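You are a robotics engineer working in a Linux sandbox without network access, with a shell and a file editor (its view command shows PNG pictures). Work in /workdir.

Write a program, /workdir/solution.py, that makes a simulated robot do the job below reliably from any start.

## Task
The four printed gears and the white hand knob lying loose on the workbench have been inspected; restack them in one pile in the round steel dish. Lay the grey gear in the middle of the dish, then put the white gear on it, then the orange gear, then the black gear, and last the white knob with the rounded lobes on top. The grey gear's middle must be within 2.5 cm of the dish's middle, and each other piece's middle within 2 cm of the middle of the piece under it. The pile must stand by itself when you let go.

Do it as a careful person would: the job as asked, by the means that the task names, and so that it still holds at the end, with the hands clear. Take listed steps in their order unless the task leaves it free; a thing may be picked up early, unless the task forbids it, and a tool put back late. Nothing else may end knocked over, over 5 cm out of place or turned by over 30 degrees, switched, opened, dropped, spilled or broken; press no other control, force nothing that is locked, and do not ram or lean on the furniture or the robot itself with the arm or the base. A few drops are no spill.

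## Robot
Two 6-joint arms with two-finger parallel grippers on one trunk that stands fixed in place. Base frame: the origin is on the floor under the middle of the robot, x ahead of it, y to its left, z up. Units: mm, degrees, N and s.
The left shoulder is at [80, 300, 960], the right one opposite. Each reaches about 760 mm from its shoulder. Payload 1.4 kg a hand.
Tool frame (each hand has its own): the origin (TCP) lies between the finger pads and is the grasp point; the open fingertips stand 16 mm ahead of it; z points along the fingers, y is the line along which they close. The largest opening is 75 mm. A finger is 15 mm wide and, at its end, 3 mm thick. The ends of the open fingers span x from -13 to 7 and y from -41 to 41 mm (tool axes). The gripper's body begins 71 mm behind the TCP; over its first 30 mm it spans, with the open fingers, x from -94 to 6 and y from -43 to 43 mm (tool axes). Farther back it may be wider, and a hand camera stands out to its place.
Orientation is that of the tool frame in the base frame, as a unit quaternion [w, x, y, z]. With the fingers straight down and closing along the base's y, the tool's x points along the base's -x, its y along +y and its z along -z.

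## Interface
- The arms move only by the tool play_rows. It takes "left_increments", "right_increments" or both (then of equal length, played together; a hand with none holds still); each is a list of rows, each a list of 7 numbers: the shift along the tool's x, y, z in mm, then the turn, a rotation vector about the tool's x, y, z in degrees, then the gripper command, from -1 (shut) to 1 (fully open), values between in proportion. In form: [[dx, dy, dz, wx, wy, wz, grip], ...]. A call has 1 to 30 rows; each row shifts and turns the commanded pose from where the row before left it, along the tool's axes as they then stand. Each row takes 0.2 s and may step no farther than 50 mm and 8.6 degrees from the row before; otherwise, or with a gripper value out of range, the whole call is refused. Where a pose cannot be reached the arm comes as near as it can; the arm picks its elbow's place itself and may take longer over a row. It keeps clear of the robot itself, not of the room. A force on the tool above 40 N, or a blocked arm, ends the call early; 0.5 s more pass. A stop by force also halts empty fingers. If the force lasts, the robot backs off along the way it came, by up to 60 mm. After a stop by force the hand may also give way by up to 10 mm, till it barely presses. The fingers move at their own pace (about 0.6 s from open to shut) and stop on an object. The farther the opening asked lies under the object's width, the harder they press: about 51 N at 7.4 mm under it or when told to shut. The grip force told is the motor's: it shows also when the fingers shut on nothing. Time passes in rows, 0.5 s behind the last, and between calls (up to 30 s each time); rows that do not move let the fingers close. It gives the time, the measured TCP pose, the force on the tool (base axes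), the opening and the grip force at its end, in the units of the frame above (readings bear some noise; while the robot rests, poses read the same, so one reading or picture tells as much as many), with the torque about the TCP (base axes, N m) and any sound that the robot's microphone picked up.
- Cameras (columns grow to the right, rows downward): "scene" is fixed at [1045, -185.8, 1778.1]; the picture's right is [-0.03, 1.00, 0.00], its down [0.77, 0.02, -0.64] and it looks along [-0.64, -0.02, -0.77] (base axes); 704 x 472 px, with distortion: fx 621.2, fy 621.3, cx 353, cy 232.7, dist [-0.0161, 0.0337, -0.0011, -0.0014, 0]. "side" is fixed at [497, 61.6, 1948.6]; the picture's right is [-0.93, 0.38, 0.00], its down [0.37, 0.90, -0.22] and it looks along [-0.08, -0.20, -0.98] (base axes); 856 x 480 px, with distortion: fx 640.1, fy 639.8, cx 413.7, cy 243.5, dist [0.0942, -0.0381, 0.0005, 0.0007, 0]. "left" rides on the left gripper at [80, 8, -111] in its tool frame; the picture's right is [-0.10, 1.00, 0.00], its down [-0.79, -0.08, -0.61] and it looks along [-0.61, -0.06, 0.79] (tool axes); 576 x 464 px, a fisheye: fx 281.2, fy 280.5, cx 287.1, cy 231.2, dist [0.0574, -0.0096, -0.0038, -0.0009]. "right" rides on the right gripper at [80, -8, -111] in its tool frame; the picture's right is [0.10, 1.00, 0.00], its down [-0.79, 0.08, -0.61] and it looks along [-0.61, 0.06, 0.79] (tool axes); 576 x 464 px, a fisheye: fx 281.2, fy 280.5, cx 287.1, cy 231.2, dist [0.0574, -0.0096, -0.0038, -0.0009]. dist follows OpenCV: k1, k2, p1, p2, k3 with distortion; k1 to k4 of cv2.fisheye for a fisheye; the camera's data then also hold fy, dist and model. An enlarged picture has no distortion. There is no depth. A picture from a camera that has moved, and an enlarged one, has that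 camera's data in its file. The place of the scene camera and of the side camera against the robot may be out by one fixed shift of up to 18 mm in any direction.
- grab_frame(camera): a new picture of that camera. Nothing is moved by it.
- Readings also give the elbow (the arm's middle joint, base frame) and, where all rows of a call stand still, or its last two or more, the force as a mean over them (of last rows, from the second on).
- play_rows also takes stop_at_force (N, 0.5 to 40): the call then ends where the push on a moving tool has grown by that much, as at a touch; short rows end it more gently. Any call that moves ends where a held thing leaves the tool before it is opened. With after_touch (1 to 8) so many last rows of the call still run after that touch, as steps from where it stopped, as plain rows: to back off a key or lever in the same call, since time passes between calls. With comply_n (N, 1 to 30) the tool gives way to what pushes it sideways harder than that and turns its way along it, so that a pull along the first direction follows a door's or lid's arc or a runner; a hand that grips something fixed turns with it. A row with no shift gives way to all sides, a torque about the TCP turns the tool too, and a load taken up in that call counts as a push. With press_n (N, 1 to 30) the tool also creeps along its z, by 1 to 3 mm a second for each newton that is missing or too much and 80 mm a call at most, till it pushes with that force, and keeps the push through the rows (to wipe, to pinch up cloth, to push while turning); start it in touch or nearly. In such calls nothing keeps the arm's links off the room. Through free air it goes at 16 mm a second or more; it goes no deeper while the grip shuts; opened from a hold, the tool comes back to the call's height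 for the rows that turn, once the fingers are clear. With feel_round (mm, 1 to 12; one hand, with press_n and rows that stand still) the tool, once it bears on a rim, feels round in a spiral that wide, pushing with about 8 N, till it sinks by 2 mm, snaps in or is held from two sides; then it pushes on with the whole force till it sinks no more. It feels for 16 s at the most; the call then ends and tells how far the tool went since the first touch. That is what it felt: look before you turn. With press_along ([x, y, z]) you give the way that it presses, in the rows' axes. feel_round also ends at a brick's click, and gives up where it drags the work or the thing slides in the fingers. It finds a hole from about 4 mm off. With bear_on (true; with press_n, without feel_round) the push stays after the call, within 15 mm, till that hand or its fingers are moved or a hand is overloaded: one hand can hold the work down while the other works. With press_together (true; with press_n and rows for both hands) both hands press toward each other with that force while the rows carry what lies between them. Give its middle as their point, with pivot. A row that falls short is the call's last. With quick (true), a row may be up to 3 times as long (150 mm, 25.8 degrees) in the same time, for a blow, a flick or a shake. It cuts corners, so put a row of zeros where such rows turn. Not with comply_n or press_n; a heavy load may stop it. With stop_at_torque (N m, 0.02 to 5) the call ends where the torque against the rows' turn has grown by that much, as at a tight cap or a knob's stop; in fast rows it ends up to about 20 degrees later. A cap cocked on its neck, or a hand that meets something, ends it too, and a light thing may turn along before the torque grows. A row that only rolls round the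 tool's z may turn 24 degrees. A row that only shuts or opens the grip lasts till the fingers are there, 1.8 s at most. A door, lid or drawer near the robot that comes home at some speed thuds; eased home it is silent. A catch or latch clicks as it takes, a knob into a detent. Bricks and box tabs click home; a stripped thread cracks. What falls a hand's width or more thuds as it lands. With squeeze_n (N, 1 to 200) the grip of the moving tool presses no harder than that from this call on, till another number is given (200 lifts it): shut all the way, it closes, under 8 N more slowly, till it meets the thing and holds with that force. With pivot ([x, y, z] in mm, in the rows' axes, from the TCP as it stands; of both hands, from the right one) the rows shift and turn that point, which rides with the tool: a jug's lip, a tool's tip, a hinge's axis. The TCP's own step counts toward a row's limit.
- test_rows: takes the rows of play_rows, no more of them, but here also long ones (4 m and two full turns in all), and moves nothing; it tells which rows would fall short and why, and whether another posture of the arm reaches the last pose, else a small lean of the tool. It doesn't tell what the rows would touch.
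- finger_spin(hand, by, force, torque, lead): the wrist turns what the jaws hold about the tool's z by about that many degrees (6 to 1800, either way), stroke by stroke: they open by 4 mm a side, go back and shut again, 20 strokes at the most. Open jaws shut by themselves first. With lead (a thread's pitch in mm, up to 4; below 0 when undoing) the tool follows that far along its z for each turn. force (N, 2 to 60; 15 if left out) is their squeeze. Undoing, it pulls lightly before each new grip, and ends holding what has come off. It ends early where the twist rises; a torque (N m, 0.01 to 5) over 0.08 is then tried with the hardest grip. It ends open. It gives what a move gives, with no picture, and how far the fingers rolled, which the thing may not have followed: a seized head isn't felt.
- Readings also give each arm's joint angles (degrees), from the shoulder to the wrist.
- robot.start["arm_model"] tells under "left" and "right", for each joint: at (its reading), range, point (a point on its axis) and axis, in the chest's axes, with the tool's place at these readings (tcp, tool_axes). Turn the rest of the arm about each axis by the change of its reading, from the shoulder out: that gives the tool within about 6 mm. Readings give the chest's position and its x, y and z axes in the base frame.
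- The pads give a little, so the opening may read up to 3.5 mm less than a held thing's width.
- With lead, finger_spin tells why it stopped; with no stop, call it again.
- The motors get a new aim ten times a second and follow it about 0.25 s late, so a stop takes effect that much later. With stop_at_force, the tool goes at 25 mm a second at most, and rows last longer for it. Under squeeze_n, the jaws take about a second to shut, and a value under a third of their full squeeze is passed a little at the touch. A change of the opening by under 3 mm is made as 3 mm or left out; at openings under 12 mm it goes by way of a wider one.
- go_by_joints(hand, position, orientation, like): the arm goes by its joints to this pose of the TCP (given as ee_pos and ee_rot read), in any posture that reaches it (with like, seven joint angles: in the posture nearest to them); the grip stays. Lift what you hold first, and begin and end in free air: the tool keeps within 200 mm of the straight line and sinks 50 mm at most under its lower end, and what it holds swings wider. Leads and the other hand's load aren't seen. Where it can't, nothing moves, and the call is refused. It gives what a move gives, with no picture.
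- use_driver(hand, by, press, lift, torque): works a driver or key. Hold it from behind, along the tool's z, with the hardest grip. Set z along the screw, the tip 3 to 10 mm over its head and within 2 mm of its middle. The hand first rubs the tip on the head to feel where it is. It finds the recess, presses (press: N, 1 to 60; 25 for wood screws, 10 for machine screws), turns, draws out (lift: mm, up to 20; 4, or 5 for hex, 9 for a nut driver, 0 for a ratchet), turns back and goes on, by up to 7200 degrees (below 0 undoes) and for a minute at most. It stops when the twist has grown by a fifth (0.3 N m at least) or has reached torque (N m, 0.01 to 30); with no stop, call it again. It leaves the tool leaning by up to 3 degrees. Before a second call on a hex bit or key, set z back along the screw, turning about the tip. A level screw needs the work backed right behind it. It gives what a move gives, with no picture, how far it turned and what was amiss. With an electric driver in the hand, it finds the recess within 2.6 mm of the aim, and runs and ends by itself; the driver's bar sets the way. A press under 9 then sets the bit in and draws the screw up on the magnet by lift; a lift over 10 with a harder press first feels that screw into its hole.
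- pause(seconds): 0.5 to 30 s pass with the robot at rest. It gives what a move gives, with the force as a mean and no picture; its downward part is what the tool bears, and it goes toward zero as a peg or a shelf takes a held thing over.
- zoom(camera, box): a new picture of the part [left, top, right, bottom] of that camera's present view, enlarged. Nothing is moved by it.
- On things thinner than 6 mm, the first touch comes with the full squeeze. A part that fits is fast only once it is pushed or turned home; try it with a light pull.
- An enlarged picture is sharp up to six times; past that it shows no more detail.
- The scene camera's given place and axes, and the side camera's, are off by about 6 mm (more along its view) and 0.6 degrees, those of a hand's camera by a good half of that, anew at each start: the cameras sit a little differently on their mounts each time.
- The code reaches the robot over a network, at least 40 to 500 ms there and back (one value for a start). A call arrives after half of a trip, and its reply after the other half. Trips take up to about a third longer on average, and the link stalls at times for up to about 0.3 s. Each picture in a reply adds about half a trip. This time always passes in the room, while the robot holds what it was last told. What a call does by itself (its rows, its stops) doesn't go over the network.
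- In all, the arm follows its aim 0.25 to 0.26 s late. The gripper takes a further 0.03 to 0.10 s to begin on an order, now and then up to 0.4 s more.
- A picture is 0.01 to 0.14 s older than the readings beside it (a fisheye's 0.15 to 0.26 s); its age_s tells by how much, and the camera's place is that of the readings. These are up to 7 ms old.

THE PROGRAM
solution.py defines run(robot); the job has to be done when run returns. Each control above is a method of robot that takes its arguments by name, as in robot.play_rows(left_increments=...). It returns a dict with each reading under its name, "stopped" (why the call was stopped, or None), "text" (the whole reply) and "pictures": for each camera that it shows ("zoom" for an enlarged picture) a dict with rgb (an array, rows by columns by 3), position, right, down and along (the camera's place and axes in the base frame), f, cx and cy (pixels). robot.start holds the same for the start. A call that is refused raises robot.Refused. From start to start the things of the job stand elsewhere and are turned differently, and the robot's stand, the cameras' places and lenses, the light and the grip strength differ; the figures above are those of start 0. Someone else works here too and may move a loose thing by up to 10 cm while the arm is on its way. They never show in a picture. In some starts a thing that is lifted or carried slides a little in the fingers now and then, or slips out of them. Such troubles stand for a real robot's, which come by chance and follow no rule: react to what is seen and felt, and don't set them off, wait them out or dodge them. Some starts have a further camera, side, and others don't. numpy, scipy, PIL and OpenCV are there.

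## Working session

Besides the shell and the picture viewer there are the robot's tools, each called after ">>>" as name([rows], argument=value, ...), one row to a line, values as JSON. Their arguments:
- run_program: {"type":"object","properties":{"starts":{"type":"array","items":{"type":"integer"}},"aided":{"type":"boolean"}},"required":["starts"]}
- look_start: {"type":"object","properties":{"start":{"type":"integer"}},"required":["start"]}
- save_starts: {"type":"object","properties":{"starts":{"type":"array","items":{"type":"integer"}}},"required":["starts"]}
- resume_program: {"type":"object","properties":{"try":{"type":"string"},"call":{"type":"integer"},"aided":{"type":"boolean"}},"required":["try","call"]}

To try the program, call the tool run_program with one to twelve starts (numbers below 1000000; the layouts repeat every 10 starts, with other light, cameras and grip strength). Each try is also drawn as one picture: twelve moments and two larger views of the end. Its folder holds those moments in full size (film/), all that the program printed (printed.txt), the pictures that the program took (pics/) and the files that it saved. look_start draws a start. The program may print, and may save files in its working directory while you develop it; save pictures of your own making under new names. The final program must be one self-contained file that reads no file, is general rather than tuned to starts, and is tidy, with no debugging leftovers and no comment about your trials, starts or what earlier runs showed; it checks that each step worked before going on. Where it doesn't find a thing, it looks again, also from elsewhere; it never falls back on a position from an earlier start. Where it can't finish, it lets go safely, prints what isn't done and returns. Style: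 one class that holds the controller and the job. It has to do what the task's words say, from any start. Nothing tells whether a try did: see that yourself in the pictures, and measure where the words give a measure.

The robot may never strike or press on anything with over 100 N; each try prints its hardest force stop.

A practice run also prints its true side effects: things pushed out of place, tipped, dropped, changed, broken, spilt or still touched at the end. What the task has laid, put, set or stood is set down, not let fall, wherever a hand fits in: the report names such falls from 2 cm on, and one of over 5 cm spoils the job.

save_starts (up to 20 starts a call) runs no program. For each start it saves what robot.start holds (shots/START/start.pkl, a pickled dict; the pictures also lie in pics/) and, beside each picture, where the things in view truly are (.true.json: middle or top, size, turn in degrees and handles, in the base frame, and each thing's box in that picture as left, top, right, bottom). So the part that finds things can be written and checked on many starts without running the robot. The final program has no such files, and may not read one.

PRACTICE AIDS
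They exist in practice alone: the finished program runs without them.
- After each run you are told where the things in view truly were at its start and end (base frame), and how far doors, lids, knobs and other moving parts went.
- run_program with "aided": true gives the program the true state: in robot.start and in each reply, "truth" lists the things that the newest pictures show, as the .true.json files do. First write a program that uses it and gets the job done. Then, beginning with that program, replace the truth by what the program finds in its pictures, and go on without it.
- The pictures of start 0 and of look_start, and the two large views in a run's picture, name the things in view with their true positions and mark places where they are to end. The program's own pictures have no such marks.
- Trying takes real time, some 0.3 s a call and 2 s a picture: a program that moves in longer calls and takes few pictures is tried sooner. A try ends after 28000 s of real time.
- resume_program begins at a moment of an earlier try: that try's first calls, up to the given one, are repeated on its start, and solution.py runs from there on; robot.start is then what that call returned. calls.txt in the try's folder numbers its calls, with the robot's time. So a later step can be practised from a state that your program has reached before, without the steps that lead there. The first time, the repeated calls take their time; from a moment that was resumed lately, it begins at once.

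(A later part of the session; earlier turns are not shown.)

```bash
cd /workdir; sed -n 75,130p src/c_shape.py; cat src/d_fit.py
```

```text
def hidden_by(shape, pose, points, eye):
    """Which points a piece or the dish hides from the eye."""
    if not shape.prisms:
        local, eye = apply(inverse(pose), points), apply(inverse(pose), eye)
        rays = eye - local
        at_rim = local + rays * np.clip((shape.height - local[:, 2]) / np.maximum(rays[:, 2], 1e-3), 0, 1)[:, None]
        span = (at_rim - local)[:, :2]
        share = np.clip(-(local[:, :2] * span).sum(1) / ((span * span).sum(1) + 1e-9), 0, 1)
        nearest = np.linalg.norm(local[:, :2] + share[:, None] * span, axis=1)
        within = np.linalg.norm(local[:, :2], axis=1) < shape.wall
        through_mouth = np.linalg.norm(at_rim[:, :2], axis=1) < shape.radius - 2
        behind = through_mouth | (nearest < shape.wall)
        return (local[:, 2] < shape.height - 1) & np.where(within, ~through_mouth, behind)
    x, y, z = sight_lines(points, eye, pose, 76)
    rim = shape.profile[np.rint(2 * np.degrees(np.arctan2(y, x))).astype(int) + 360]
    solid = np.hypot(x, y) < np.where(z < shape.body_top - 0.05, rim, shape.hub_radius) - 0.3
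    return (solid & (z > 0.05) & (z < shape.height - 0.05)).any(1)


def hidden_by_fingers(tool, gap, points, eye):
    x, y, z = sight_lines(points, eye, tool, 110)
    back = 17 - z
    return ((back > 0) & (x < 8) & (x > -13 - 0.9 * back)
            & (abs(y) > gap / 2 - 1) & (abs(y) < gap / 2 + 5 + 0.45 * back)).any(1)


def visible_edges(shape, pose, eye, hide=None):
    """The edge samples of a shape, in its own frame, that the eye can see."""
    local_eye = apply(inverse(pose), eye)
    edges = [shape.edges]
    for polygon, low, high, taper in shape.prisms:
        side = unit(np.roll(polygon, -1, 0) - polygon)
        facing = ((local_eye[:2] - polygon) * np.c_[side[:, 1], -side[:, 0]]).sum(1) > 0
        sharp = (side * np.roll(side, 1, 0)).sum(1) < 0.86
        corners = polygon[(facing != np.roll(facing, 1)) | (facing & sharp)]
        feet = np.c_[corners, np.full(len(corners), low)]
        ridges = feet * [taper - 1, taper - 1, 0] + (high - low) * UP
        edges += [np.c_[feet + share * ridges, unit(ridges), np.full(len(feet), (high - low) / 4)]
                  for share in (0.2, 0.5, 0.8)]
    edges = np.vstack(edges)
    points = apply(pose, edges[:, :3])
    seen = ~hidden_by(shape, pose, points, eye)
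    if hide is not None:
        seen[seen] = ~hide(points[seen], eye)
    return edges[seen]


def project_edges(view, edges, pose):
    """Pixels, image normals and image lengths of edge samples."""
    pixels = project(view, apply(pose, edges[:, :3]))
    along = project(view, apply(pose, edges[:, :3] + 0.1 * edges[:, 3:6])) - pixels
    return pixels, unit(along)[:, ::-1] * [1, -1], 10 * np.linalg.norm(along, axis=1) * edges[:, 6]


# ---------------------------------------------------------------- fitting shapes to pictures

LOOSE = (30, 30, 30, 4, 4, 30)        # how far a fit may stray: mm along, then degrees about the base axes
LEVEL = (30, 30, 30, 0.3, 0.3, 30)
STANDING = (30, 30, 5, 1, 1, 30)


def direction_maps(view, bins=8):
    """Edge evidence for each of a few edge directions, less what any direction would find there."""
    angles = np.arange(bins) * np.pi / bins
    maps = np.array([cv2.GaussianBlur(
        edge_evidence(view["tensor"], float(np.cos(a)), float(np.sin(a)), view["grain"])[1], (0, 0), 0.8)
        for a in angles])
    return maps - 0.5 * np.roll(maps, bins // 2, 0) - 0.5 * maps.mean(0)


def slide_shape(view, shape, poses, reach, hide=None, peaks=1):
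    """Slides the shape's edges across a view, by up to `reach` mm, from each of some poses.
    Returns the best places as (score, pose), best first."""
    span = int(reach * view["scale"])
    maps = np.pad(direction_maps(view), ((0, 0), (span, span), (span, span)))
    windows = np.lib.stride_tricks.sliding_window_view(maps, (2 * span + 1,) * 2, axis=(1, 2))
    found = []
    for pose in poses:
        pixels, normals, lengths = project_edges(view, visible_edges(shape, pose, view["position"], hide), pose)
        bins = np.rint(np.arctan2(normals[:, 1], normals[:, 0]) / np.pi * len(maps)).astype(int) % len(maps)
        score = np.zeros(windows.shape[-2:], np.float32)
        shares = (lengths / (lengths.sum() + 1e-9)).astype(np.float32)
        for i in np.flatnonzero(in_frame(view, pixels)):
            score += shares[i] * windows[bins[i], round(pixels[i, 1]), round(pixels[i, 0])]
        depth = (middle(shape, pose) - view["position"]) @ view["along"]
        for _ in range(peaks):
            _, best, _, at = cv2.minMaxLoc(score)
            shift = (np.array(at) - span) @ camera_axes(view)[:2] * depth / view["f"]
            found.append((best, shifted(pose, shift)))
            cv2.circle(score, at, int(0.6 * shape.radius * view["scale"]), -1.0, -1)
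    return sorted(found, key=lambda item: -item[0])


def match_edges(view, pixels, normals, window):
    """Offset along its normal, and evidence, of the picture's edge that suits each sample best."""
    offsets = np.arange(-np.ceil(window) - 1, np.ceil(window) + 1.5, 0.5)
    probes = pixels[:, None] + normals[:, None] * offsets[:, None]
    strength, evidence = edge_evidence(sample(view["tensor"], probes), normals[:, :1], normals[:, 1:], view["grain"])
    strength *= sample(view["light"], probes)       # or blur would pull each edge toward its dark side
    before, here, after = strength[:, :-4], strength[:, 2:-2], strength[:, 4:]
    peak = (here >= strength[:, 1:-3]) & (here > strength[:, 3:-1]) & (2 * here > before + after)
    evidence, offsets = evidence[:, 2:-2] * peak, offsets[2:-2]
    pick = np.arange(len(pixels)), np.argmax(evidence * here ** 0.3 * np.exp(-(offsets / window) ** 2), 1)
    fraction = (after - before)[pick] / (2 * np.maximum((2 * here - before - after)[pick], 1e-6))
    return offsets[pick[1]] + np.clip(fraction, -0.5, 0.5), evidence[pick]


def align_edges(view, edges_at, pose, prior, slack, windows):
    """Moves a pose until the edges given by `edges_at(pose)` lie on those of the view. `slack` holds how
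    far it may stray from the prior pose: mm along, then degrees about the base axes. Returns the pose
    and the share of the edges that the picture bears out."""
    support = 0.0
    for window in windows:
        edges = edges_at(pose)
        if len(edges) < 12:
            return pose, 0.0
        window = max(window * view["scale"], 1.5)
        for _ in range(3):
            pixels, normals, lengths = project_edges(view, edges, pose)
            offset, evidence = match_edges(view, pixels, normals, window)
            points = apply(pose, edges[:, :3])
            depth = (points - view["position"]) @ view["along"]
            slope = ((pixels - [view["cx"], view["cy"]]) * normals).sum(1)
            by_shift = np.c_[view["f"] * normals, -slope] @ camera_axes(view) / depth[:, None]
            jacobian = np.c_[by_shift, np.radians(np.cross(points - pose[:3, 3], by_shift))]
            weight = evidence * lengths / (1 + (offset / (0.4 * window)) ** 2) ** 2 / (view["scale"] * window)
            stray = np.r_[pose[:3, 3] - prior[:3, 3], turn_vector(turn_between(prior[:3, 2], pose[:3, 2]))]
            stiffness = np.asarray(slack, float) ** -2
            step = np.linalg.solve((jacobian.T * weight) @ jacobian + np.diag(stiffness),
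                                   jacobian.T @ (weight * offset) - stiffness * stray)
            pose = turned(shifted(pose, step[:3]), turn(step[3:]))
        shown = lengths * sample(view["valid"], pixels[None])[0] * in_frame(view, pixels)
        close = np.exp(-(offset / max(1.0, 0.45 * view["scale"])) ** 2)
        support = float((shown * evidence * close).sum() / max(shown.sum(), 0.6 * lengths.sum()))
    return pose, support


def spins(shape, count):
    """Turns about a shape's own axis that cover its symmetry."""
    return [make_pose(rotation=turn([0, 0, a])) for a in np.unique(np.arange(count) * shape.period / count)]


def fit_shape(picture, shape, guess, reach, depth=0.0, tilt=0.0, hide=None, slack=LOOSE):
    """Finds a shape within `reach` mm across the view, `depth` mm along it and `tilt` degrees of a
    guess, from coarse to fine. Returns the pose and its support."""
    eye, centre = np.asarray(picture["position"], float), middle(shape, guess)
    distance, along = np.linalg.norm(centre - eye), unit(centre - eye)
    extent = (shape.radius + 8) / np.sqrt(1 - min(0.7, shape.radius / distance))
    size = np.sqrt(GEAR.radius / shape.radius)

    def best_fit(view, starts, windows):
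        fits = [align_edges(view, lambda pose: visible_edges(shape, pose, eye, hide), start, guess, slack, windows)
                for start in starts]
        strays = np.array([np.linalg.norm(middle(shape, pose) - centre) for pose, _ in fits])
        supports = np.array([support for _, support in fits]) * (strays < 1.1 * reach + 0.04 * distance + 3)
        best = np.argmax(supports - 0.008 * np.minimum(strays, 5))
        return fits[best][0], supports[best]

    coarse = aimed_view(picture, centre, extent + reach, 1.1 * size)
    depths = np.linspace(-depth, depth, 2 * round(depth / (0.06 * distance)) + 1) * (depth > 0.03 * distance)
    tilts = np.linspace(-tilt, tilt, 2 * round(tilt / 4) + 1)
    poses = [turned(shifted(guess, d * along), turn(t * coarse["right"])) @ spin
             for d, t, spin in itertools.product(depths, tilts, spins(shape, 4 if shape is GEAR else 6))]
    starts = [pose for _, pose in slide_shape(coarse, shape, poses, reach, hide)[:6]]
    pose, _ = best_fit(aimed_view(picture, centre, extent + reach, 2.0 * size), starts + [guess],
                       np.array([3.0, 2.0, 1.2]) / size)
    starts = [shifted(pose, share * min(distance, 200) * along) for share in (-0.04, 0, 0.04)]
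    return best_fit(aimed_view(picture, middle(shape, pose), extent, 4.0 * size ** 2), starts + [guess],
                    np.array([1.8, 1.2, 0.8, 0.5]) / size ** 2)


def at_height(pose, shape, eye, height):
    """The pose slid along the line of sight until the shape's middle is at that height."""
    ray = middle(shape, pose) - eye
    return shifted(pose, ray * (height - middle(shape, pose)[2]) / ray[2])


def bench_grid(size):
    """The middles of squares that cover the part of the bench within the arms' reach."""
    axes = [np.linspace(low, high, 2 * round((high - low) / size) + 1)[1::2] for low, high in WORK_AREA]
    return np.array(list(itertools.product(*axes, [BENCH])))


def bench_candidates(picture, shapes):
    """For each shape, the poses on the bench that look most like it, best first. The bench is searched
    in tiles that are small enough for a shape to look alike all over them."""
    eye = np.asarray(picture["position"], float)
    size = min(200.0, (eye[2] - BENCH) / 4)
    tiles = bench_grid(size)
    found = [[] for _ in shapes]
    for tile in tiles[in_frame(picture, project(picture, tiles), -40) & ((tiles - eye) @ picture["along"] > 0)]:
        view = aimed_view(picture, tile + 12 * UP, 0.72 * size + DISH.radius, 0.75)
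        for shape, places in zip(shapes, found):
            poses = [make_pose(tile) @ spin for spin in spins(shape, 4)]
            places += [(score, at_height(pose, shape, eye, BENCH + shape.height / 2))
                       for score, pose in slide_shape(view, shape, poses, 0.72 * size, peaks=int(size / 40))]
    ranked = [[] for _ in shapes]
    for places, kept in zip(found, ranked):
        for _, pose in sorted(places, key=FIRST, reverse=True)[:150]:
            if all(level_distance(pose, other) > 30 for other in kept):
                kept.append(pose)
    return ranked


def colour_at(picture, points):
    """Log brightness and log red-to-blue ratio at each of the points that lie in the picture."""
    pixels = project(picture, points)
    rgb = sample(picture["rgb"], pixels[None])[0][in_frame(picture, pixels)] + 4.0
    return np.c_[np.log(rgb.mean(1)), np.log(rgb[:, 0] / rgb[:, 2])]


def gear_tint(picture, pose, bench_spots, hide=None):
    """The colour of a gear's face as against the wood around some spots of the bench."""
    eye = np.asarray(picture["position"], float)
    ring = np.vstack([circle(18), circle(22)])
    side = GEAR.body_top if (eye - pose[:3, 3]) @ pose[:3, 2] > 0 else 0.0
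    face = apply(pose, np.c_[ring, np.full(len(ring), side)])
    seen = ~(hidden_by(GEAR, pose, face, eye) | (hide(face, eye) if hide else False))
    around = np.vstack([spot[:2] + circle(r) for spot in bench_spots for r in (50, 70)])
    wood = colour_at(picture, np.c_[around, np.full(len(around), BENCH)])
    wood = wood[wood @ [1, 2] >= np.median(wood @ [1, 2])]
    return np.median(colour_at(picture, face[seen] if seen.any() else face), 0) - np.median(wood, 0)


def tint_misfits(tint, names):
    return np.array([np.sum(((tint - TINTS[name]) / [0.12, 0.04]) ** 2) for name in names])


def finger_edges(gap):
    """Edge samples of the fingers' outline as the hand's camera sees it, in the tool frame."""
    lines = [(FINGER_OUTLINE + [0, gap / 2, 0]) * [1, side, 1] for side in (1, -1)]
    return np.vstack([line_samples(line[:-1], line[1:], 2.0) for line in lines])


def fit_fingers(picture, tool, gap):
    """The tool's pose as the picture of its own camera shows it, and the support."""
    view, edges = aimed_view(picture, tool[:3, 3], 60, 4.0), finger_edges(gap)
    starts = [shifted(tool, np.array(offset) @ camera_axes(view))
              for offset in itertools.product(range(-9, 10, 3), range(-9, 10, 3), (-8, 0, 8))]
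    return max((align_edges(view, lambda _: edges, start, tool, [6, 6, 6, 0.2, 0.2, 0.2], (2.5, 1.2, 0.6))
                for start in starts), key=lambda fit: fit[1])
```

>>> run_program(starts=[130410,141521,152632,163743,174854,185965,196076,207187,218298,229309,240411,251523])

```text
start 130410: the program ran to its end; ended at 496 s after 252 calls; force stops 0; side effects: none; picture: runs/027_start130410/film.png
truly, at the start (base frame, mm): printed gear middle [505.0, -297.0, 931.0], turned -49.0 degrees; scrap dish middle [419.0, -115.0, 941.0], turned 35.0 degrees; printed gear middle [565.0, -186.0, 931.0], turned -4.0 degrees; printed gear middle [501.0, 27.0, 931.0], turned -47.0 degrees; printed gear middle [669.0, -433.0, 931.0], turned 29.0 degrees; printed knob middle [593.0, -1.0, 934.0], turned -57.0 degrees; top bench drawer middle [631.0, -260.0, 743.0], slid to 0.0 (shut 0.0, open 380.0); middle bench drawer middle [631.0, -260.0, 603.0], slid to 0.0 (shut 0.0, open 380.0)
truly, at the end (base frame, mm): printed gear middle [418.0, -115.0, 945.0], turned -21.0 degrees; scrap dish middle [419.0, -115.0, 941.0], turned 35.0 degrees; printed gear middle [419.0, -114.0, 967.0], turned 11.0 degrees; printed gear middle [419.0, -116.0, 989.0], turned -65.0 degrees; printed gear middle [420.0, -115.0, 1011.0], turned 74.0 degrees; printed knob middle [420.0, -115.0, 1036.0], turned -77.0 degrees
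truly, parts that move: top bench drawer slides from 0 (shut) to 380 (open) mm: 0 at the start, 0 to 0 on the way, 0 at the end; middle bench drawer slides from 0 (shut) to 380 (open) mm: 0 at the start, 0 to 0 on the way, 0 at the end; cleaner pump slides from 0 (shut) to 13 (open) mm: -0 at the start, -0 to -0 on the way, -0 at the end
Setback: the right arm stopped: stopped in row 16 (right hand): the held thing left the tool; the commanded pose is now the measured one.
The grey gear slipped out of the fingers.
Setback: the black gear is not where it was.
Done: the pile stands in the dish.

start 141521: the program ran to its end; ended at 426 s after 210 calls; force stops 0; side effects: none; picture: runs/027_start141521/film.png
truly, at the start (base frame, mm): printed gear middle [544.0, -22.0, 931.0], turned -89.0 degrees; scrap dish middle [411.0, 88.0, 941.0], turned -40.0 degrees; printed gear middle [600.0, 47.0, 931.0], turned 125.0 degrees; printed gear middle [565.0, 203.0, 931.0], turned -109.0 degrees; printed gear middle [709.0, -140.0, 931.0], turned -161.0 degrees; printed knob middle [680.0, 228.0, 934.0], turned 175.0 degrees; cross screwdriver middle [675.0, 67.0, 719.0], turned -47.0 degrees; top bench drawer middle [666.0, -13.0, 743.0], slid to 0.0 (shut 0.0, open 380.0)
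truly, at the end (base frame, mm): printed gear middle [410.0, 87.0, 945.0], turned -71.0 degrees; scrap dish middle [411.0, 88.0, 941.0], turned -40.0 degrees; printed gear middle [411.0, 86.0, 967.0], turned 142.0 degrees; printed gear middle [410.0, 86.0, 989.0], turned -128.0 degrees; printed gear middle [411.0, 87.0, 1011.0], turned -126.0 degrees; printed knob middle [411.0, 87.0, 1036.0], turned 152.0 degrees
truly, parts that move: top bench drawer slides from 0 (shut) to 380 (open) mm: 0 at the start, 0 to 0 on the way, 0 at the end; middle bench drawer slides from 0 (shut) to 380 (open) mm: 0 at the start, 0 to 0 on the way, 0 at the end; cleaner pump slides from 0 (shut) to 13 (open) mm: -0 at the start, -0 to -0 on the way, -0 at the end
Done: the pile stands in the dish.

start 152632: the program ran to its end; ended at 315 s after 201 calls; force stops 0; side effects: none; picture: runs/027_start152632/film.png
truly, at the start (base frame, mm): printed gear middle [475.0, -361.0, 931.0], turned -71.0 degrees; scrap dish middle [391.0, -234.0, 941.0], turned -123.0 degrees; printed gear middle [585.0, -205.0, 931.0], turned 94.0 degrees; printed gear middle [453.0, -21.0, 931.0], turned 11.0 degrees; printed gear middle [651.0, -403.0, 931.0], turned -33.0 degrees; printed knob middle [553.0, -79.0, 934.0], turned -6.0 degrees; top bench drawer middle [595.0, -296.0, 743.0], slid to 0.0 (shut 0.0, open 380.0); middle bench drawer middle [595.0, -296.0, 603.0], slid to 0.0 (shut 0.0, open 380.0)
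truly, at the end (base frame, mm): printed gear middle [390.0, -234.0, 945.0], turned -52.0 degrees; scrap dish middle [391.0, -234.0, 941.0], turned -123.0 degrees; printed gear middle [390.0, -233.0, 967.0], turned 96.0 degrees; printed gear middle [391.0, -234.0, 989.0], turned 1.0 degrees; printed gear middle [391.0, -233.0, 1011.0], turned -11.0 degrees; printed knob middle [392.0, -234.0, 1036.0], turned 7.0 degrees; pliers middle [494.0, -286.0, 712.0], turned -40.0 degrees
truly, parts that move: top bench drawer slides from 0 (shut) to 380 (open) mm: 0 at the start, 0 to 0 on the way, 0 at the end; middle bench drawer slides from 0 (shut) to 380 (open) mm: 0 at the start, 0 to 0 on the way, 0 at the end; cleaner pump slides from 0 (shut) to 13 (open) mm: -0 at the start, -0 to -0 on the way, -0 at the end
Done: the pile stands in the dish.

start 163743: the program ran to its end; ended at 367 s after 230 calls; force stops 0; side effects: none; picture: runs/027_start163743/film.png
truly, at the start (base frame, mm): printed gear middle [544.0, 165.0, 931.0], turned 146.0 degrees; scrap dish middle [479.0, 312.0, 941.0], turned 57.0 degrees; printed gear middle [697.0, 304.0, 931.0], turned 139.0 degrees; printed gear middle [559.0, 523.0, 931.0], turned 38.0 degrees; printed gear middle [672.0, 63.0, 931.0], turned -78.0 degrees; printed knob middle [617.0, 406.0, 934.0], turned 140.0 degrees
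truly, at the end (base frame, mm): printed gear middle [479.0, 313.0, 945.0], turned 164.0 degrees; scrap dish middle [479.0, 312.0, 941.0], turned 57.0 degrees; printed gear middle [479.0, 313.0, 967.0], turned 164.0 degrees; printed gear middle [479.0, 312.0, 989.0], turned 14.0 degrees; printed gear middle [479.0, 313.0, 1011.0], turned -55.0 degrees; printed knob middle [480.0, 311.0, 1036.0], turned 154.0 degrees
truly, parts that move: top bench drawer slides from 0 (shut) to 380 (open) mm: 0 at the start, 0 to 0 on the way, 0 at the end; middle bench drawer slides from 0 (shut) to 380 (open) mm: 0 at the start, 0 to 0 on the way, 0 at the end; cleaner pump slides from 0 (shut) to 13 (open) mm: -0 at the start, -0 to -0 on the way, -0 at the end
Done: the pile stands in the dish.

start 174854: the program ran to its end; ended at 300 s after 202 calls; force stops 0; side effects: none; picture: runs/027_start174854/film.png
truly, at the start (base frame, mm): printed gear middle [487.0, -319.0, 931.0], turned 99.0 degrees; scrap dish middle [389.0, -151.0, 941.0], turned 124.0 degrees; printed gear middle [605.0, -278.0, 931.0], turned 102.0 degrees; printed gear middle [530.0, -21.0, 931.0], turned -62.0 degrees; printed gear middle [631.0, -419.0, 931.0], turned -46.0 degrees; printed knob middle [609.0, -91.0, 934.0], turned -31.0 degrees; top bench drawer middle [595.0, -296.0, 743.0], slid to 0.0 (shut 0.0, open 380.0); middle bench drawer middle [595.0, -296.0, 603.0], slid to 0.0 (shut 0.0, open 380.0)
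truly, at the end (base frame, mm): printed gear middle [388.0, -152.0, 945.0], turned 124.0 degrees; scrap dish middle [389.0, -151.0, 941.0], turned 124.0 degrees; printed gear middle [388.0, -151.0, 967.0], turned 123.0 degrees; printed gear middle [389.0, -152.0, 989.0], turned -56.0 degrees; printed gear middle [389.0, -152.0, 1011.0], turned -11.0 degrees; printed knob middle [390.0, -150.0, 1036.0], turned -51.0 degrees; pliers middle [494.0, -286.0, 712.0], turned -40.0 degrees
truly, parts that move: top bench drawer slides from 0 (shut) to 380 (open) mm: 0 at the start, 0 to 0 on the way, 0 at the end; middle bench drawer slides from 0 (shut) to 380 (open) mm: 0 at the start, 0 to 0 on the way, 0 at the end; cleaner pump slides from 0 (shut) to 13 (open) mm: -0 at the start, -0 to -0 on the way, -0 at the end
Done: the pile stands in the dish.

start 185965: the program ran to its end; ended at 364 s after 212 calls; force stops 0; side effects: none; picture: runs/027_start185965/film.png
truly, at the start (base frame, mm): printed gear middle [465.0, -371.0, 931.0], turned 54.0 degrees; scrap dish middle [362.0, -208.0, 941.0], turned -48.0 degrees; printed gear middle [556.0, -214.0, 931.0], turned 75.0 degrees; printed gear middle [545.0, 67.0, 931.0], turned 126.0 degrees; printed gear middle [677.0, -390.0, 931.0], turned 92.0 degrees; printed knob middle [533.0, -41.0, 934.0], turned 25.0 degrees; top bench drawer middle [595.0, -296.0, 743.0], slid to 0.0 (shut 0.0, open 380.0); middle bench drawer middle [595.0, -296.0, 603.0], slid to 0.0 (shut 0.0, open 380.0)
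truly, at the end (base frame, mm): printed gear middle [361.0, -211.0, 945.0], turned 80.0 degrees; scrap dish middle [362.0, -208.0, 941.0], turned -48.0 degrees; printed gear middle [361.0, -212.0, 967.0], turned 84.0 degrees; printed gear middle [363.0, -212.0, 989.0], turned 106.0 degrees; printed gear middle [363.0, -212.0, 1011.0], turned 115.0 degrees; printed knob middle [364.0, -213.0, 1036.0], turned 38.0 degrees
truly, parts that move: top bench drawer slides from 0 (shut) to 380 (open) mm: 0 at the start, 0 to 0 on the way, 0 at the end; middle bench drawer slides from 0 (shut) to 380 (open) mm: 0 at the start, 0 to 0 on the way, 0 at the end; cleaner pump slides from 0 (shut) to 13 (open) mm: -0 at the start, -0 to -0 on the way, -0 at the end; desk lamp switch slides from 0 (shut) to 2 (open) mm: -0 at the start, -0 to -0 on the way, -0 at the end
Done: the pile stands in the dish.

start 196076: the program ran to its end; ended at 371 s after 218 calls; force stops 0; side effects: none; picture: runs/027_start196076/film.png
truly, at the start (base frame, mm): printed gear middle [481.0, -325.0, 931.0], turned -135.0 degrees; scrap dish middle [375.0, -208.0, 941.0], turned -137.0 degrees; printed gear middle [547.0, -275.0, 931.0], turned -23.0 degrees; printed gear middle [491.0, -78.0, 931.0], turned -6.0 degrees; printed gear middle [634.0, -455.0, 931.0], turned 93.0 degrees; printed knob middle [594.0, -49.0, 934.0], turned -132.0 degrees; top bench drawer middle [595.0, -296.0, 743.0], slid to 0.0 (shut 0.0, open 380.0); middle bench drawer middle [595.0, -296.0, 603.0], slid to 0.0 (shut 0.0, open 380.0)
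truly, at the end (base frame, mm): printed gear middle [374.0, -209.0, 945.0], turned -126.0 degrees; scrap dish middle [375.0, -208.0, 941.0], turned -137.0 degrees; printed gear middle [375.0, -211.0, 967.0], turned -11.0 degrees; printed gear middle [376.0, -211.0, 989.0], turned -6.0 degrees; printed gear middle [376.0, -212.0, 1011.0], turned 122.0 degrees; printed knob middle [377.0, -212.0, 1036.0], turned -143.0 degrees; pliers middle [494.0, -286.0, 712.0], turned -40.0 degrees; top bench drawer middle [595.0, -296.0, 743.0], slid to 0.0 (shut 0.0, open 380.0)
truly, parts that move: top bench drawer slides from 0 (shut) to 380 (open) mm: 0 at the start, 0 to 0 on the way, 0 at the end; middle bench drawer slides from 0 (shut) to 380 (open) mm: 0 at the start, 0 to 0 on the way, 0 at the end; cleaner pump slides from 0 (shut) to 13 (open) mm: -0 at the start, -0 to -0 on the way, -0 at the end
Setback: the grey gear seems to have been moved.
Done: the pile stands in the dish.

start 207187: the program ran to its end; ended at 374 s after 209 calls; force stops 0; side effects: none; picture: runs/027_start207187/film.png
truly, at the start (base frame, mm): printed gear middle [554.0, -305.0, 931.0], turned -153.0 degrees; scrap dish middle [443.0, -159.0, 941.0], turned -54.0 degrees; printed gear middle [609.0, -244.0, 931.0], turned -46.0 degrees; printed gear middle [527.0, -36.0, 931.0], turned 112.0 degrees; printed gear middle [704.0, -374.0, 931.0], turned 157.0 degrees; printed knob middle [651.0, -28.0, 934.0], turned 47.0 degrees; top bench drawer middle [666.0, -296.0, 743.0], slid to 0.0 (shut 0.0, open 380.0)
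truly, at the end (base frame, mm): printed gear middle [441.0, -160.0, 945.0], turned -144.0 degrees; scrap dish middle [443.0, -159.0, 941.0], turned -54.0 degrees; printed gear middle [442.0, -159.0, 967.0], turned -33.0 degrees; printed gear middle [442.0, -160.0, 989.0], turned 115.0 degrees; printed gear middle [443.0, -159.0, 1011.0], turned -177.0 degrees; printed knob middle [444.0, -160.0, 1036.0], turned 67.0 degrees
truly, parts that move: top bench drawer slides from 0 (shut) to 380 (open) mm: 0 at the start, 0 to 0 on the way, 0 at the end; middle bench drawer slides from 0 (shut) to 380 (open) mm: 0 at the start, 0 to 0 on the way, 0 at the end; cleaner pump slides from 0 (shut) to 13 (open) mm: -0 at the start, -0 to -0 on the way, -0 at the end; desk lamp switch slides from 0 (shut) to 2 (open) mm: -0 at the start, -0 to -0 on the way, -0 at the end
Setback: the white gear is not where it was.
Done: the pile stands in the dish.

start 218298: the program ran to its end; ended at 352 s after 211 calls; force stops 0; side effects: none; picture: runs/027_start218298/film.png
truly, at the start (base frame, mm): printed gear middle [553.0, -346.0, 931.0], turned 123.0 degrees; scrap dish middle [461.0, -165.0, 941.0], turned -56.0 degrees; printed gear middle [665.0, -231.0, 931.0], turned 93.0 degrees; printed gear middle [542.0, 2.0, 931.0], turned 49.0 degrees; printed gear middle [645.0, -383.0, 931.0], turned 76.0 degrees; printed knob middle [634.0, -6.0, 934.0], turned 129.0 degrees; top bench drawer middle [666.0, -296.0, 743.0], slid to 0.0 (shut 0.0, open 380.0)
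truly, at the end (base frame, mm): printed gear middle [459.0, -165.0, 945.0], turned 147.0 degrees; scrap dish middle [461.0, -165.0, 941.0], turned -56.0 degrees; printed gear middle [459.0, -165.0, 967.0], turned 93.0 degrees; printed gear middle [461.0, -165.0, 989.0], turned 48.0 degrees; printed gear middle [462.0, -165.0, 1011.0], turned 102.0 degrees; printed knob middle [463.0, -164.0, 1036.0], turned 145.0 degrees
truly, parts that move: top bench drawer slides from 0 (shut) to 380 (open) mm: 0 at the start, 0 to 0 on the way, 0 at the end; middle bench drawer slides from 0 (shut) to 380 (open) mm: 0 at the start, 0 to 0 on the way, 0 at the end; cleaner pump slides from 0 (shut) to 13 (open) mm: -0 at the start, -0 to -0 on the way, -0 at the end; desk lamp switch slides from 0 (shut) to 2 (open) mm: -0 at the start, -0 to -0 on the way, -0 at the end
Done: the pile stands in the dish.

start 229309: the program ran to its end; ended at 342 s after 206 calls; force stops 0; side effects: none; picture: runs/027_start229309/film.png
truly, at the start (base frame, mm): printed gear middle [524.0, -353.0, 931.0], turned -23.0 degrees; scrap dish middle [392.0, -142.0, 941.0], turned 45.0 degrees; printed gear middle [602.0, -252.0, 931.0], turned -71.0 degrees; printed gear middle [468.0, -33.0, 931.0], turned 137.0 degrees; printed gear middle [654.0, -425.0, 931.0], turned 111.0 degrees; printed knob middle [580.0, -16.0, 934.0], turned 10.0 degrees; top bench drawer middle [595.0, -296.0, 743.0], slid to 0.0 (shut 0.0, open 380.0); middle bench drawer middle [595.0, -296.0, 603.0], slid to 0.0 (shut 0.0, open 380.0)
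truly, at the end (base frame, mm): printed gear middle [391.0, -143.0, 945.0], turned 8.0 degrees; scrap dish middle [392.0, -142.0, 941.0], turned 45.0 degrees; printed gear middle [392.0, -143.0, 967.0], turned -65.0 degrees; printed gear middle [393.0, -143.0, 989.0], turned 124.0 degrees; printed gear middle [393.0, -143.0, 1011.0], turned 147.0 degrees; printed knob middle [393.0, -143.0, 1036.0], turned -11.0 degrees
truly, parts that move: top bench drawer slides from 0 (shut) to 380 (open) mm: 0 at the start, 0 to 0 on the way, 0 at the end; middle bench drawer slides from 0 (shut) to 380 (open) mm: 0 at the start, 0 to 0 on the way, 0 at the end; cleaner pump slides from 0 (shut) to 13 (open) mm: -0 at the start, -0 to -0 on the way, -0 at the end; desk lamp switch slides from 0 (shut) to 2 (open) mm: -0 at the start, -0 to -0 on the way, -0 at the end
Done: the pile stands in the dish.

start 240411: the program ran to its end; ended at 430 s after 225 calls; force stops 0; side effects: none; picture: runs/027_start240411/film.png
truly, at the start (base frame, mm): printed gear middle [544.0, -22.0, 931.0], turned -89.0 degrees; scrap dish middle [411.0, 88.0, 941.0], turned -40.0 degrees; printed gear middle [600.0, 47.0, 931.0], turned 125.0 degrees; printed gear middle [565.0, 203.0, 931.0], turned -109.0 degrees; printed gear middle [709.0, -140.0, 931.0], turned -161.0 degrees; printed knob middle [680.0, 228.0, 934.0], turned 175.0 degrees; cross screwdriver middle [675.0, 67.0, 719.0], turned -47.0 degrees; top bench drawer middle [666.0, -13.0, 743.0], slid to 0.0 (shut 0.0, open 380.0)
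truly, at the end (base frame, mm): printed gear middle [411.0, 89.0, 945.0], turned -60.0 degrees; scrap dish middle [411.0, 88.0, 941.0], turned -40.0 degrees; printed gear middle [413.0, 88.0, 967.0], turned 143.0 degrees; printed gear middle [413.0, 87.0, 989.0], turned -130.0 degrees; printed gear middle [413.0, 87.0, 1011.0], turned -126.0 degrees; printed knob middle [412.0, 86.0, 1036.0], turned 150.0 degrees
truly, parts that move: top bench drawer slides from 0 (shut) to 380 (open) mm: 0 at the start, 0 to 0 on the way, 0 at the end; middle bench drawer slides from 0 (shut) to 380 (open) mm: 0 at the start, 0 to 0 on the way, 0 at the end; cleaner pump slides from 0 (shut) to 13 (open) mm: -0 at the start, -0 to -0 on the way, -0 at the end
Setback: the grey gear is not where it was.
Done: the pile stands in the dish.

start 251523: the program ran to its end; ended at 336 s after 203 calls; force stops 0; side effects: none; picture: runs/027_start251523/film.png
truly, at the start (base frame, mm): printed gear middle [544.0, 165.0, 931.0], turned 146.0 degrees; scrap dish middle [479.0, 312.0, 941.0], turned 57.0 degrees; printed gear middle [697.0, 304.0, 931.0], turned 139.0 degrees; printed gear middle [559.0, 523.0, 931.0], turned 38.0 degrees; printed gear middle [672.0, 63.0, 931.0], turned -78.0 degrees; printed knob middle [617.0, 406.0, 934.0], turned 140.0 degrees
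truly, at the end (base frame, mm): printed gear middle [479.0, 313.0, 945.0], turned 163.0 degrees; scrap dish middle [479.0, 312.0, 941.0], turned 57.0 degrees; printed gear middle [481.0, 312.0, 967.0], turned 164.0 degrees; printed gear middle [483.0, 312.0, 989.0], turned 16.0 degrees; printed gear middle [484.0, 313.0, 1011.0], turned -54.0 degrees; printed knob middle [483.0, 313.0, 1036.0], turned 155.0 degrees
truly, parts that move: top bench drawer slides from 0 (shut) to 380 (open) mm: 0 at the start, 0 to 0 on the way, 0 at the end; middle bench drawer slides from 0 (shut) to 380 (open) mm: 0 at the start, 0 to 0 on the way, 0 at the end; cleaner pump slides from 0 (shut) to 13 (open) mm: -0 at the start, -0 to -0 on the way, -0 at the end
Done: the pile stands in the dish.
```

View /workdir/runs/027_start130410/film.png

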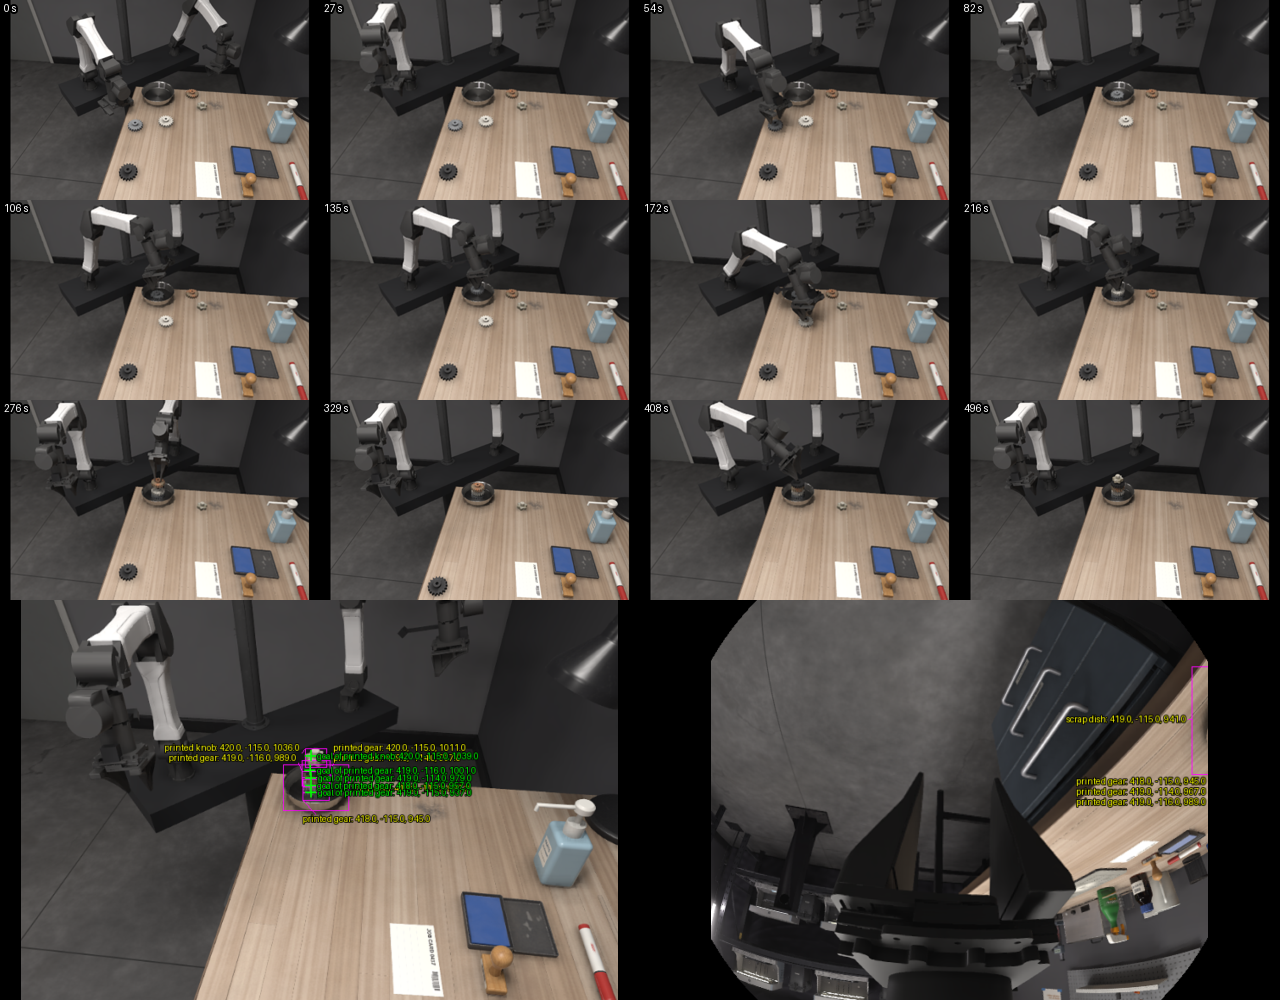

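```bash
cd /workdir; ls runs/027_start130410 runs/027_start130410/film; ls runs/027_start130410/pics | grep png | sed -n 1,60p | tr '\n' ' '; sed -n 20,62p runs/027_start130410/calls.txt | cut -c1-170; cmp solution.py v/final_v10.py && echo same
```

```text
runs/027_start130410:
calls.txt
film
film.png
pics
printed.txt
solution.py

runs/027_start130410/film:
00_0s.png
01_27s.png
02_54s.png
03_82s.png
04_106s.png
05_135s.png
06_172s.png
07_216s.png
08_276s.png
09_329s.png
10_408s.png
11_496s.png
000_left.png 000_right.png 000_scene.png 000_side.png 008_scene.png 009_zoom.png 011_zoom.png 012_zoom.png 013_zoom.png 014_zoom.png 015_zoom.png 020_zoom.png 025_zoom.png 035_zoom.png 041_zoom.png 048_scene.png 049_zoom.png 051_zoom.png 052_zoom.png 053_zoom.png 054_zoom.png 055_zoom.png 060_zoom.png 065_zoom.png 073_zoom.png 078_zoom.png 082_zoom.png 086_zoom.png 093_zoom.png 099_zoom.png 103_zoom.png 108_zoom.png 116_zoom.png 120_zoom.png 124_zoom.png 128_zoom.png 136_zoom.png 142_zoom.png 147_zoom.png 151_zoom.png 159_zoom.png 165_zoom.png 168_zoom.png 173_zoom.png 179_zoom.png 185_zoom.png 191_zoom.png 195_zoom.png 197_zoom.png 198_scene.png 199_zoom.png 200_zoom.png 204_zoom.png 208_zoom.png 217_zoom.png 221_zoom.png 225_zoom.png 230_zoom.png 237_zoom.png 243_zoom.png 20 53.1 s play_rows
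21 54.2 s play_rows
22 55.5 s play_rows
23 56.5 s play_rows
24 57.6 s play_rows
25 58.6 s play_rows
26 60.0 s pause
27 60.3 s zoom
28 62.3 s play_rows
29 63.8 s play_rows
30 65.1 s play_rows
31 66.4 s pause
32 66.7 s zoom
33 72.7 s play_rows
34 74.6 s pause
35 75.8 s play_rows
36 82.0 s play_rows
37 82.4 s grab_frame
38 94.3 s zoom
39 95.3 s zoom
40 96.5 s zoom
41 97.8 s zoom
42 99.0 s zoom
43 100.2 s zoom
44 106.4 s play_rows
45 107.8 s pause
46 108.1 s zoom
47 113.8 s play_rows
48 115.1 s play_rows
49 116.5 s pause
50 116.8 s zoom
51 119.2 s play_rows
52 120.3 s play_rows
53 121.3 s play_rows
54 122.4 s play_rows
55 123.4 s play_rows
56 124.8 s pause
57 125.1 s zoom
58 127.3 s play_rows
59 128.7 s play_rows
60 130.1 s pause
61 130.4 s zoom
62 133.4 s play_rows
same
```

```bash
cd /workdir; python3 - <<'EOF'
import cv2,glob,numpy as np
def t(f,txt):
    im=cv2.resize(cv2.imread(f),(300,300));cv2.putText(im,txt,(4,16),0,.55,(0,255,255),1,cv2.LINE_AA);return im
ims=[t(f'runs/027_start130410/pics/{k}_zoom.png','130410 '+n) for k,n in(('041','lifted'),('060','after slip'),('099','set again'))]
for d in sorted(glob.glob('runs/027_*')):
    ims.append(t(sorted(glob.glob(d+'/pics/*_zoom.png'))[-1],d[-6:]+' end'))
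cv2.imwrite('v/ends27.png',np.vstack([np.hstack(ims[i:i+5]) for i in(0,5,10)]))
EOF
```

```text
(no output)
```

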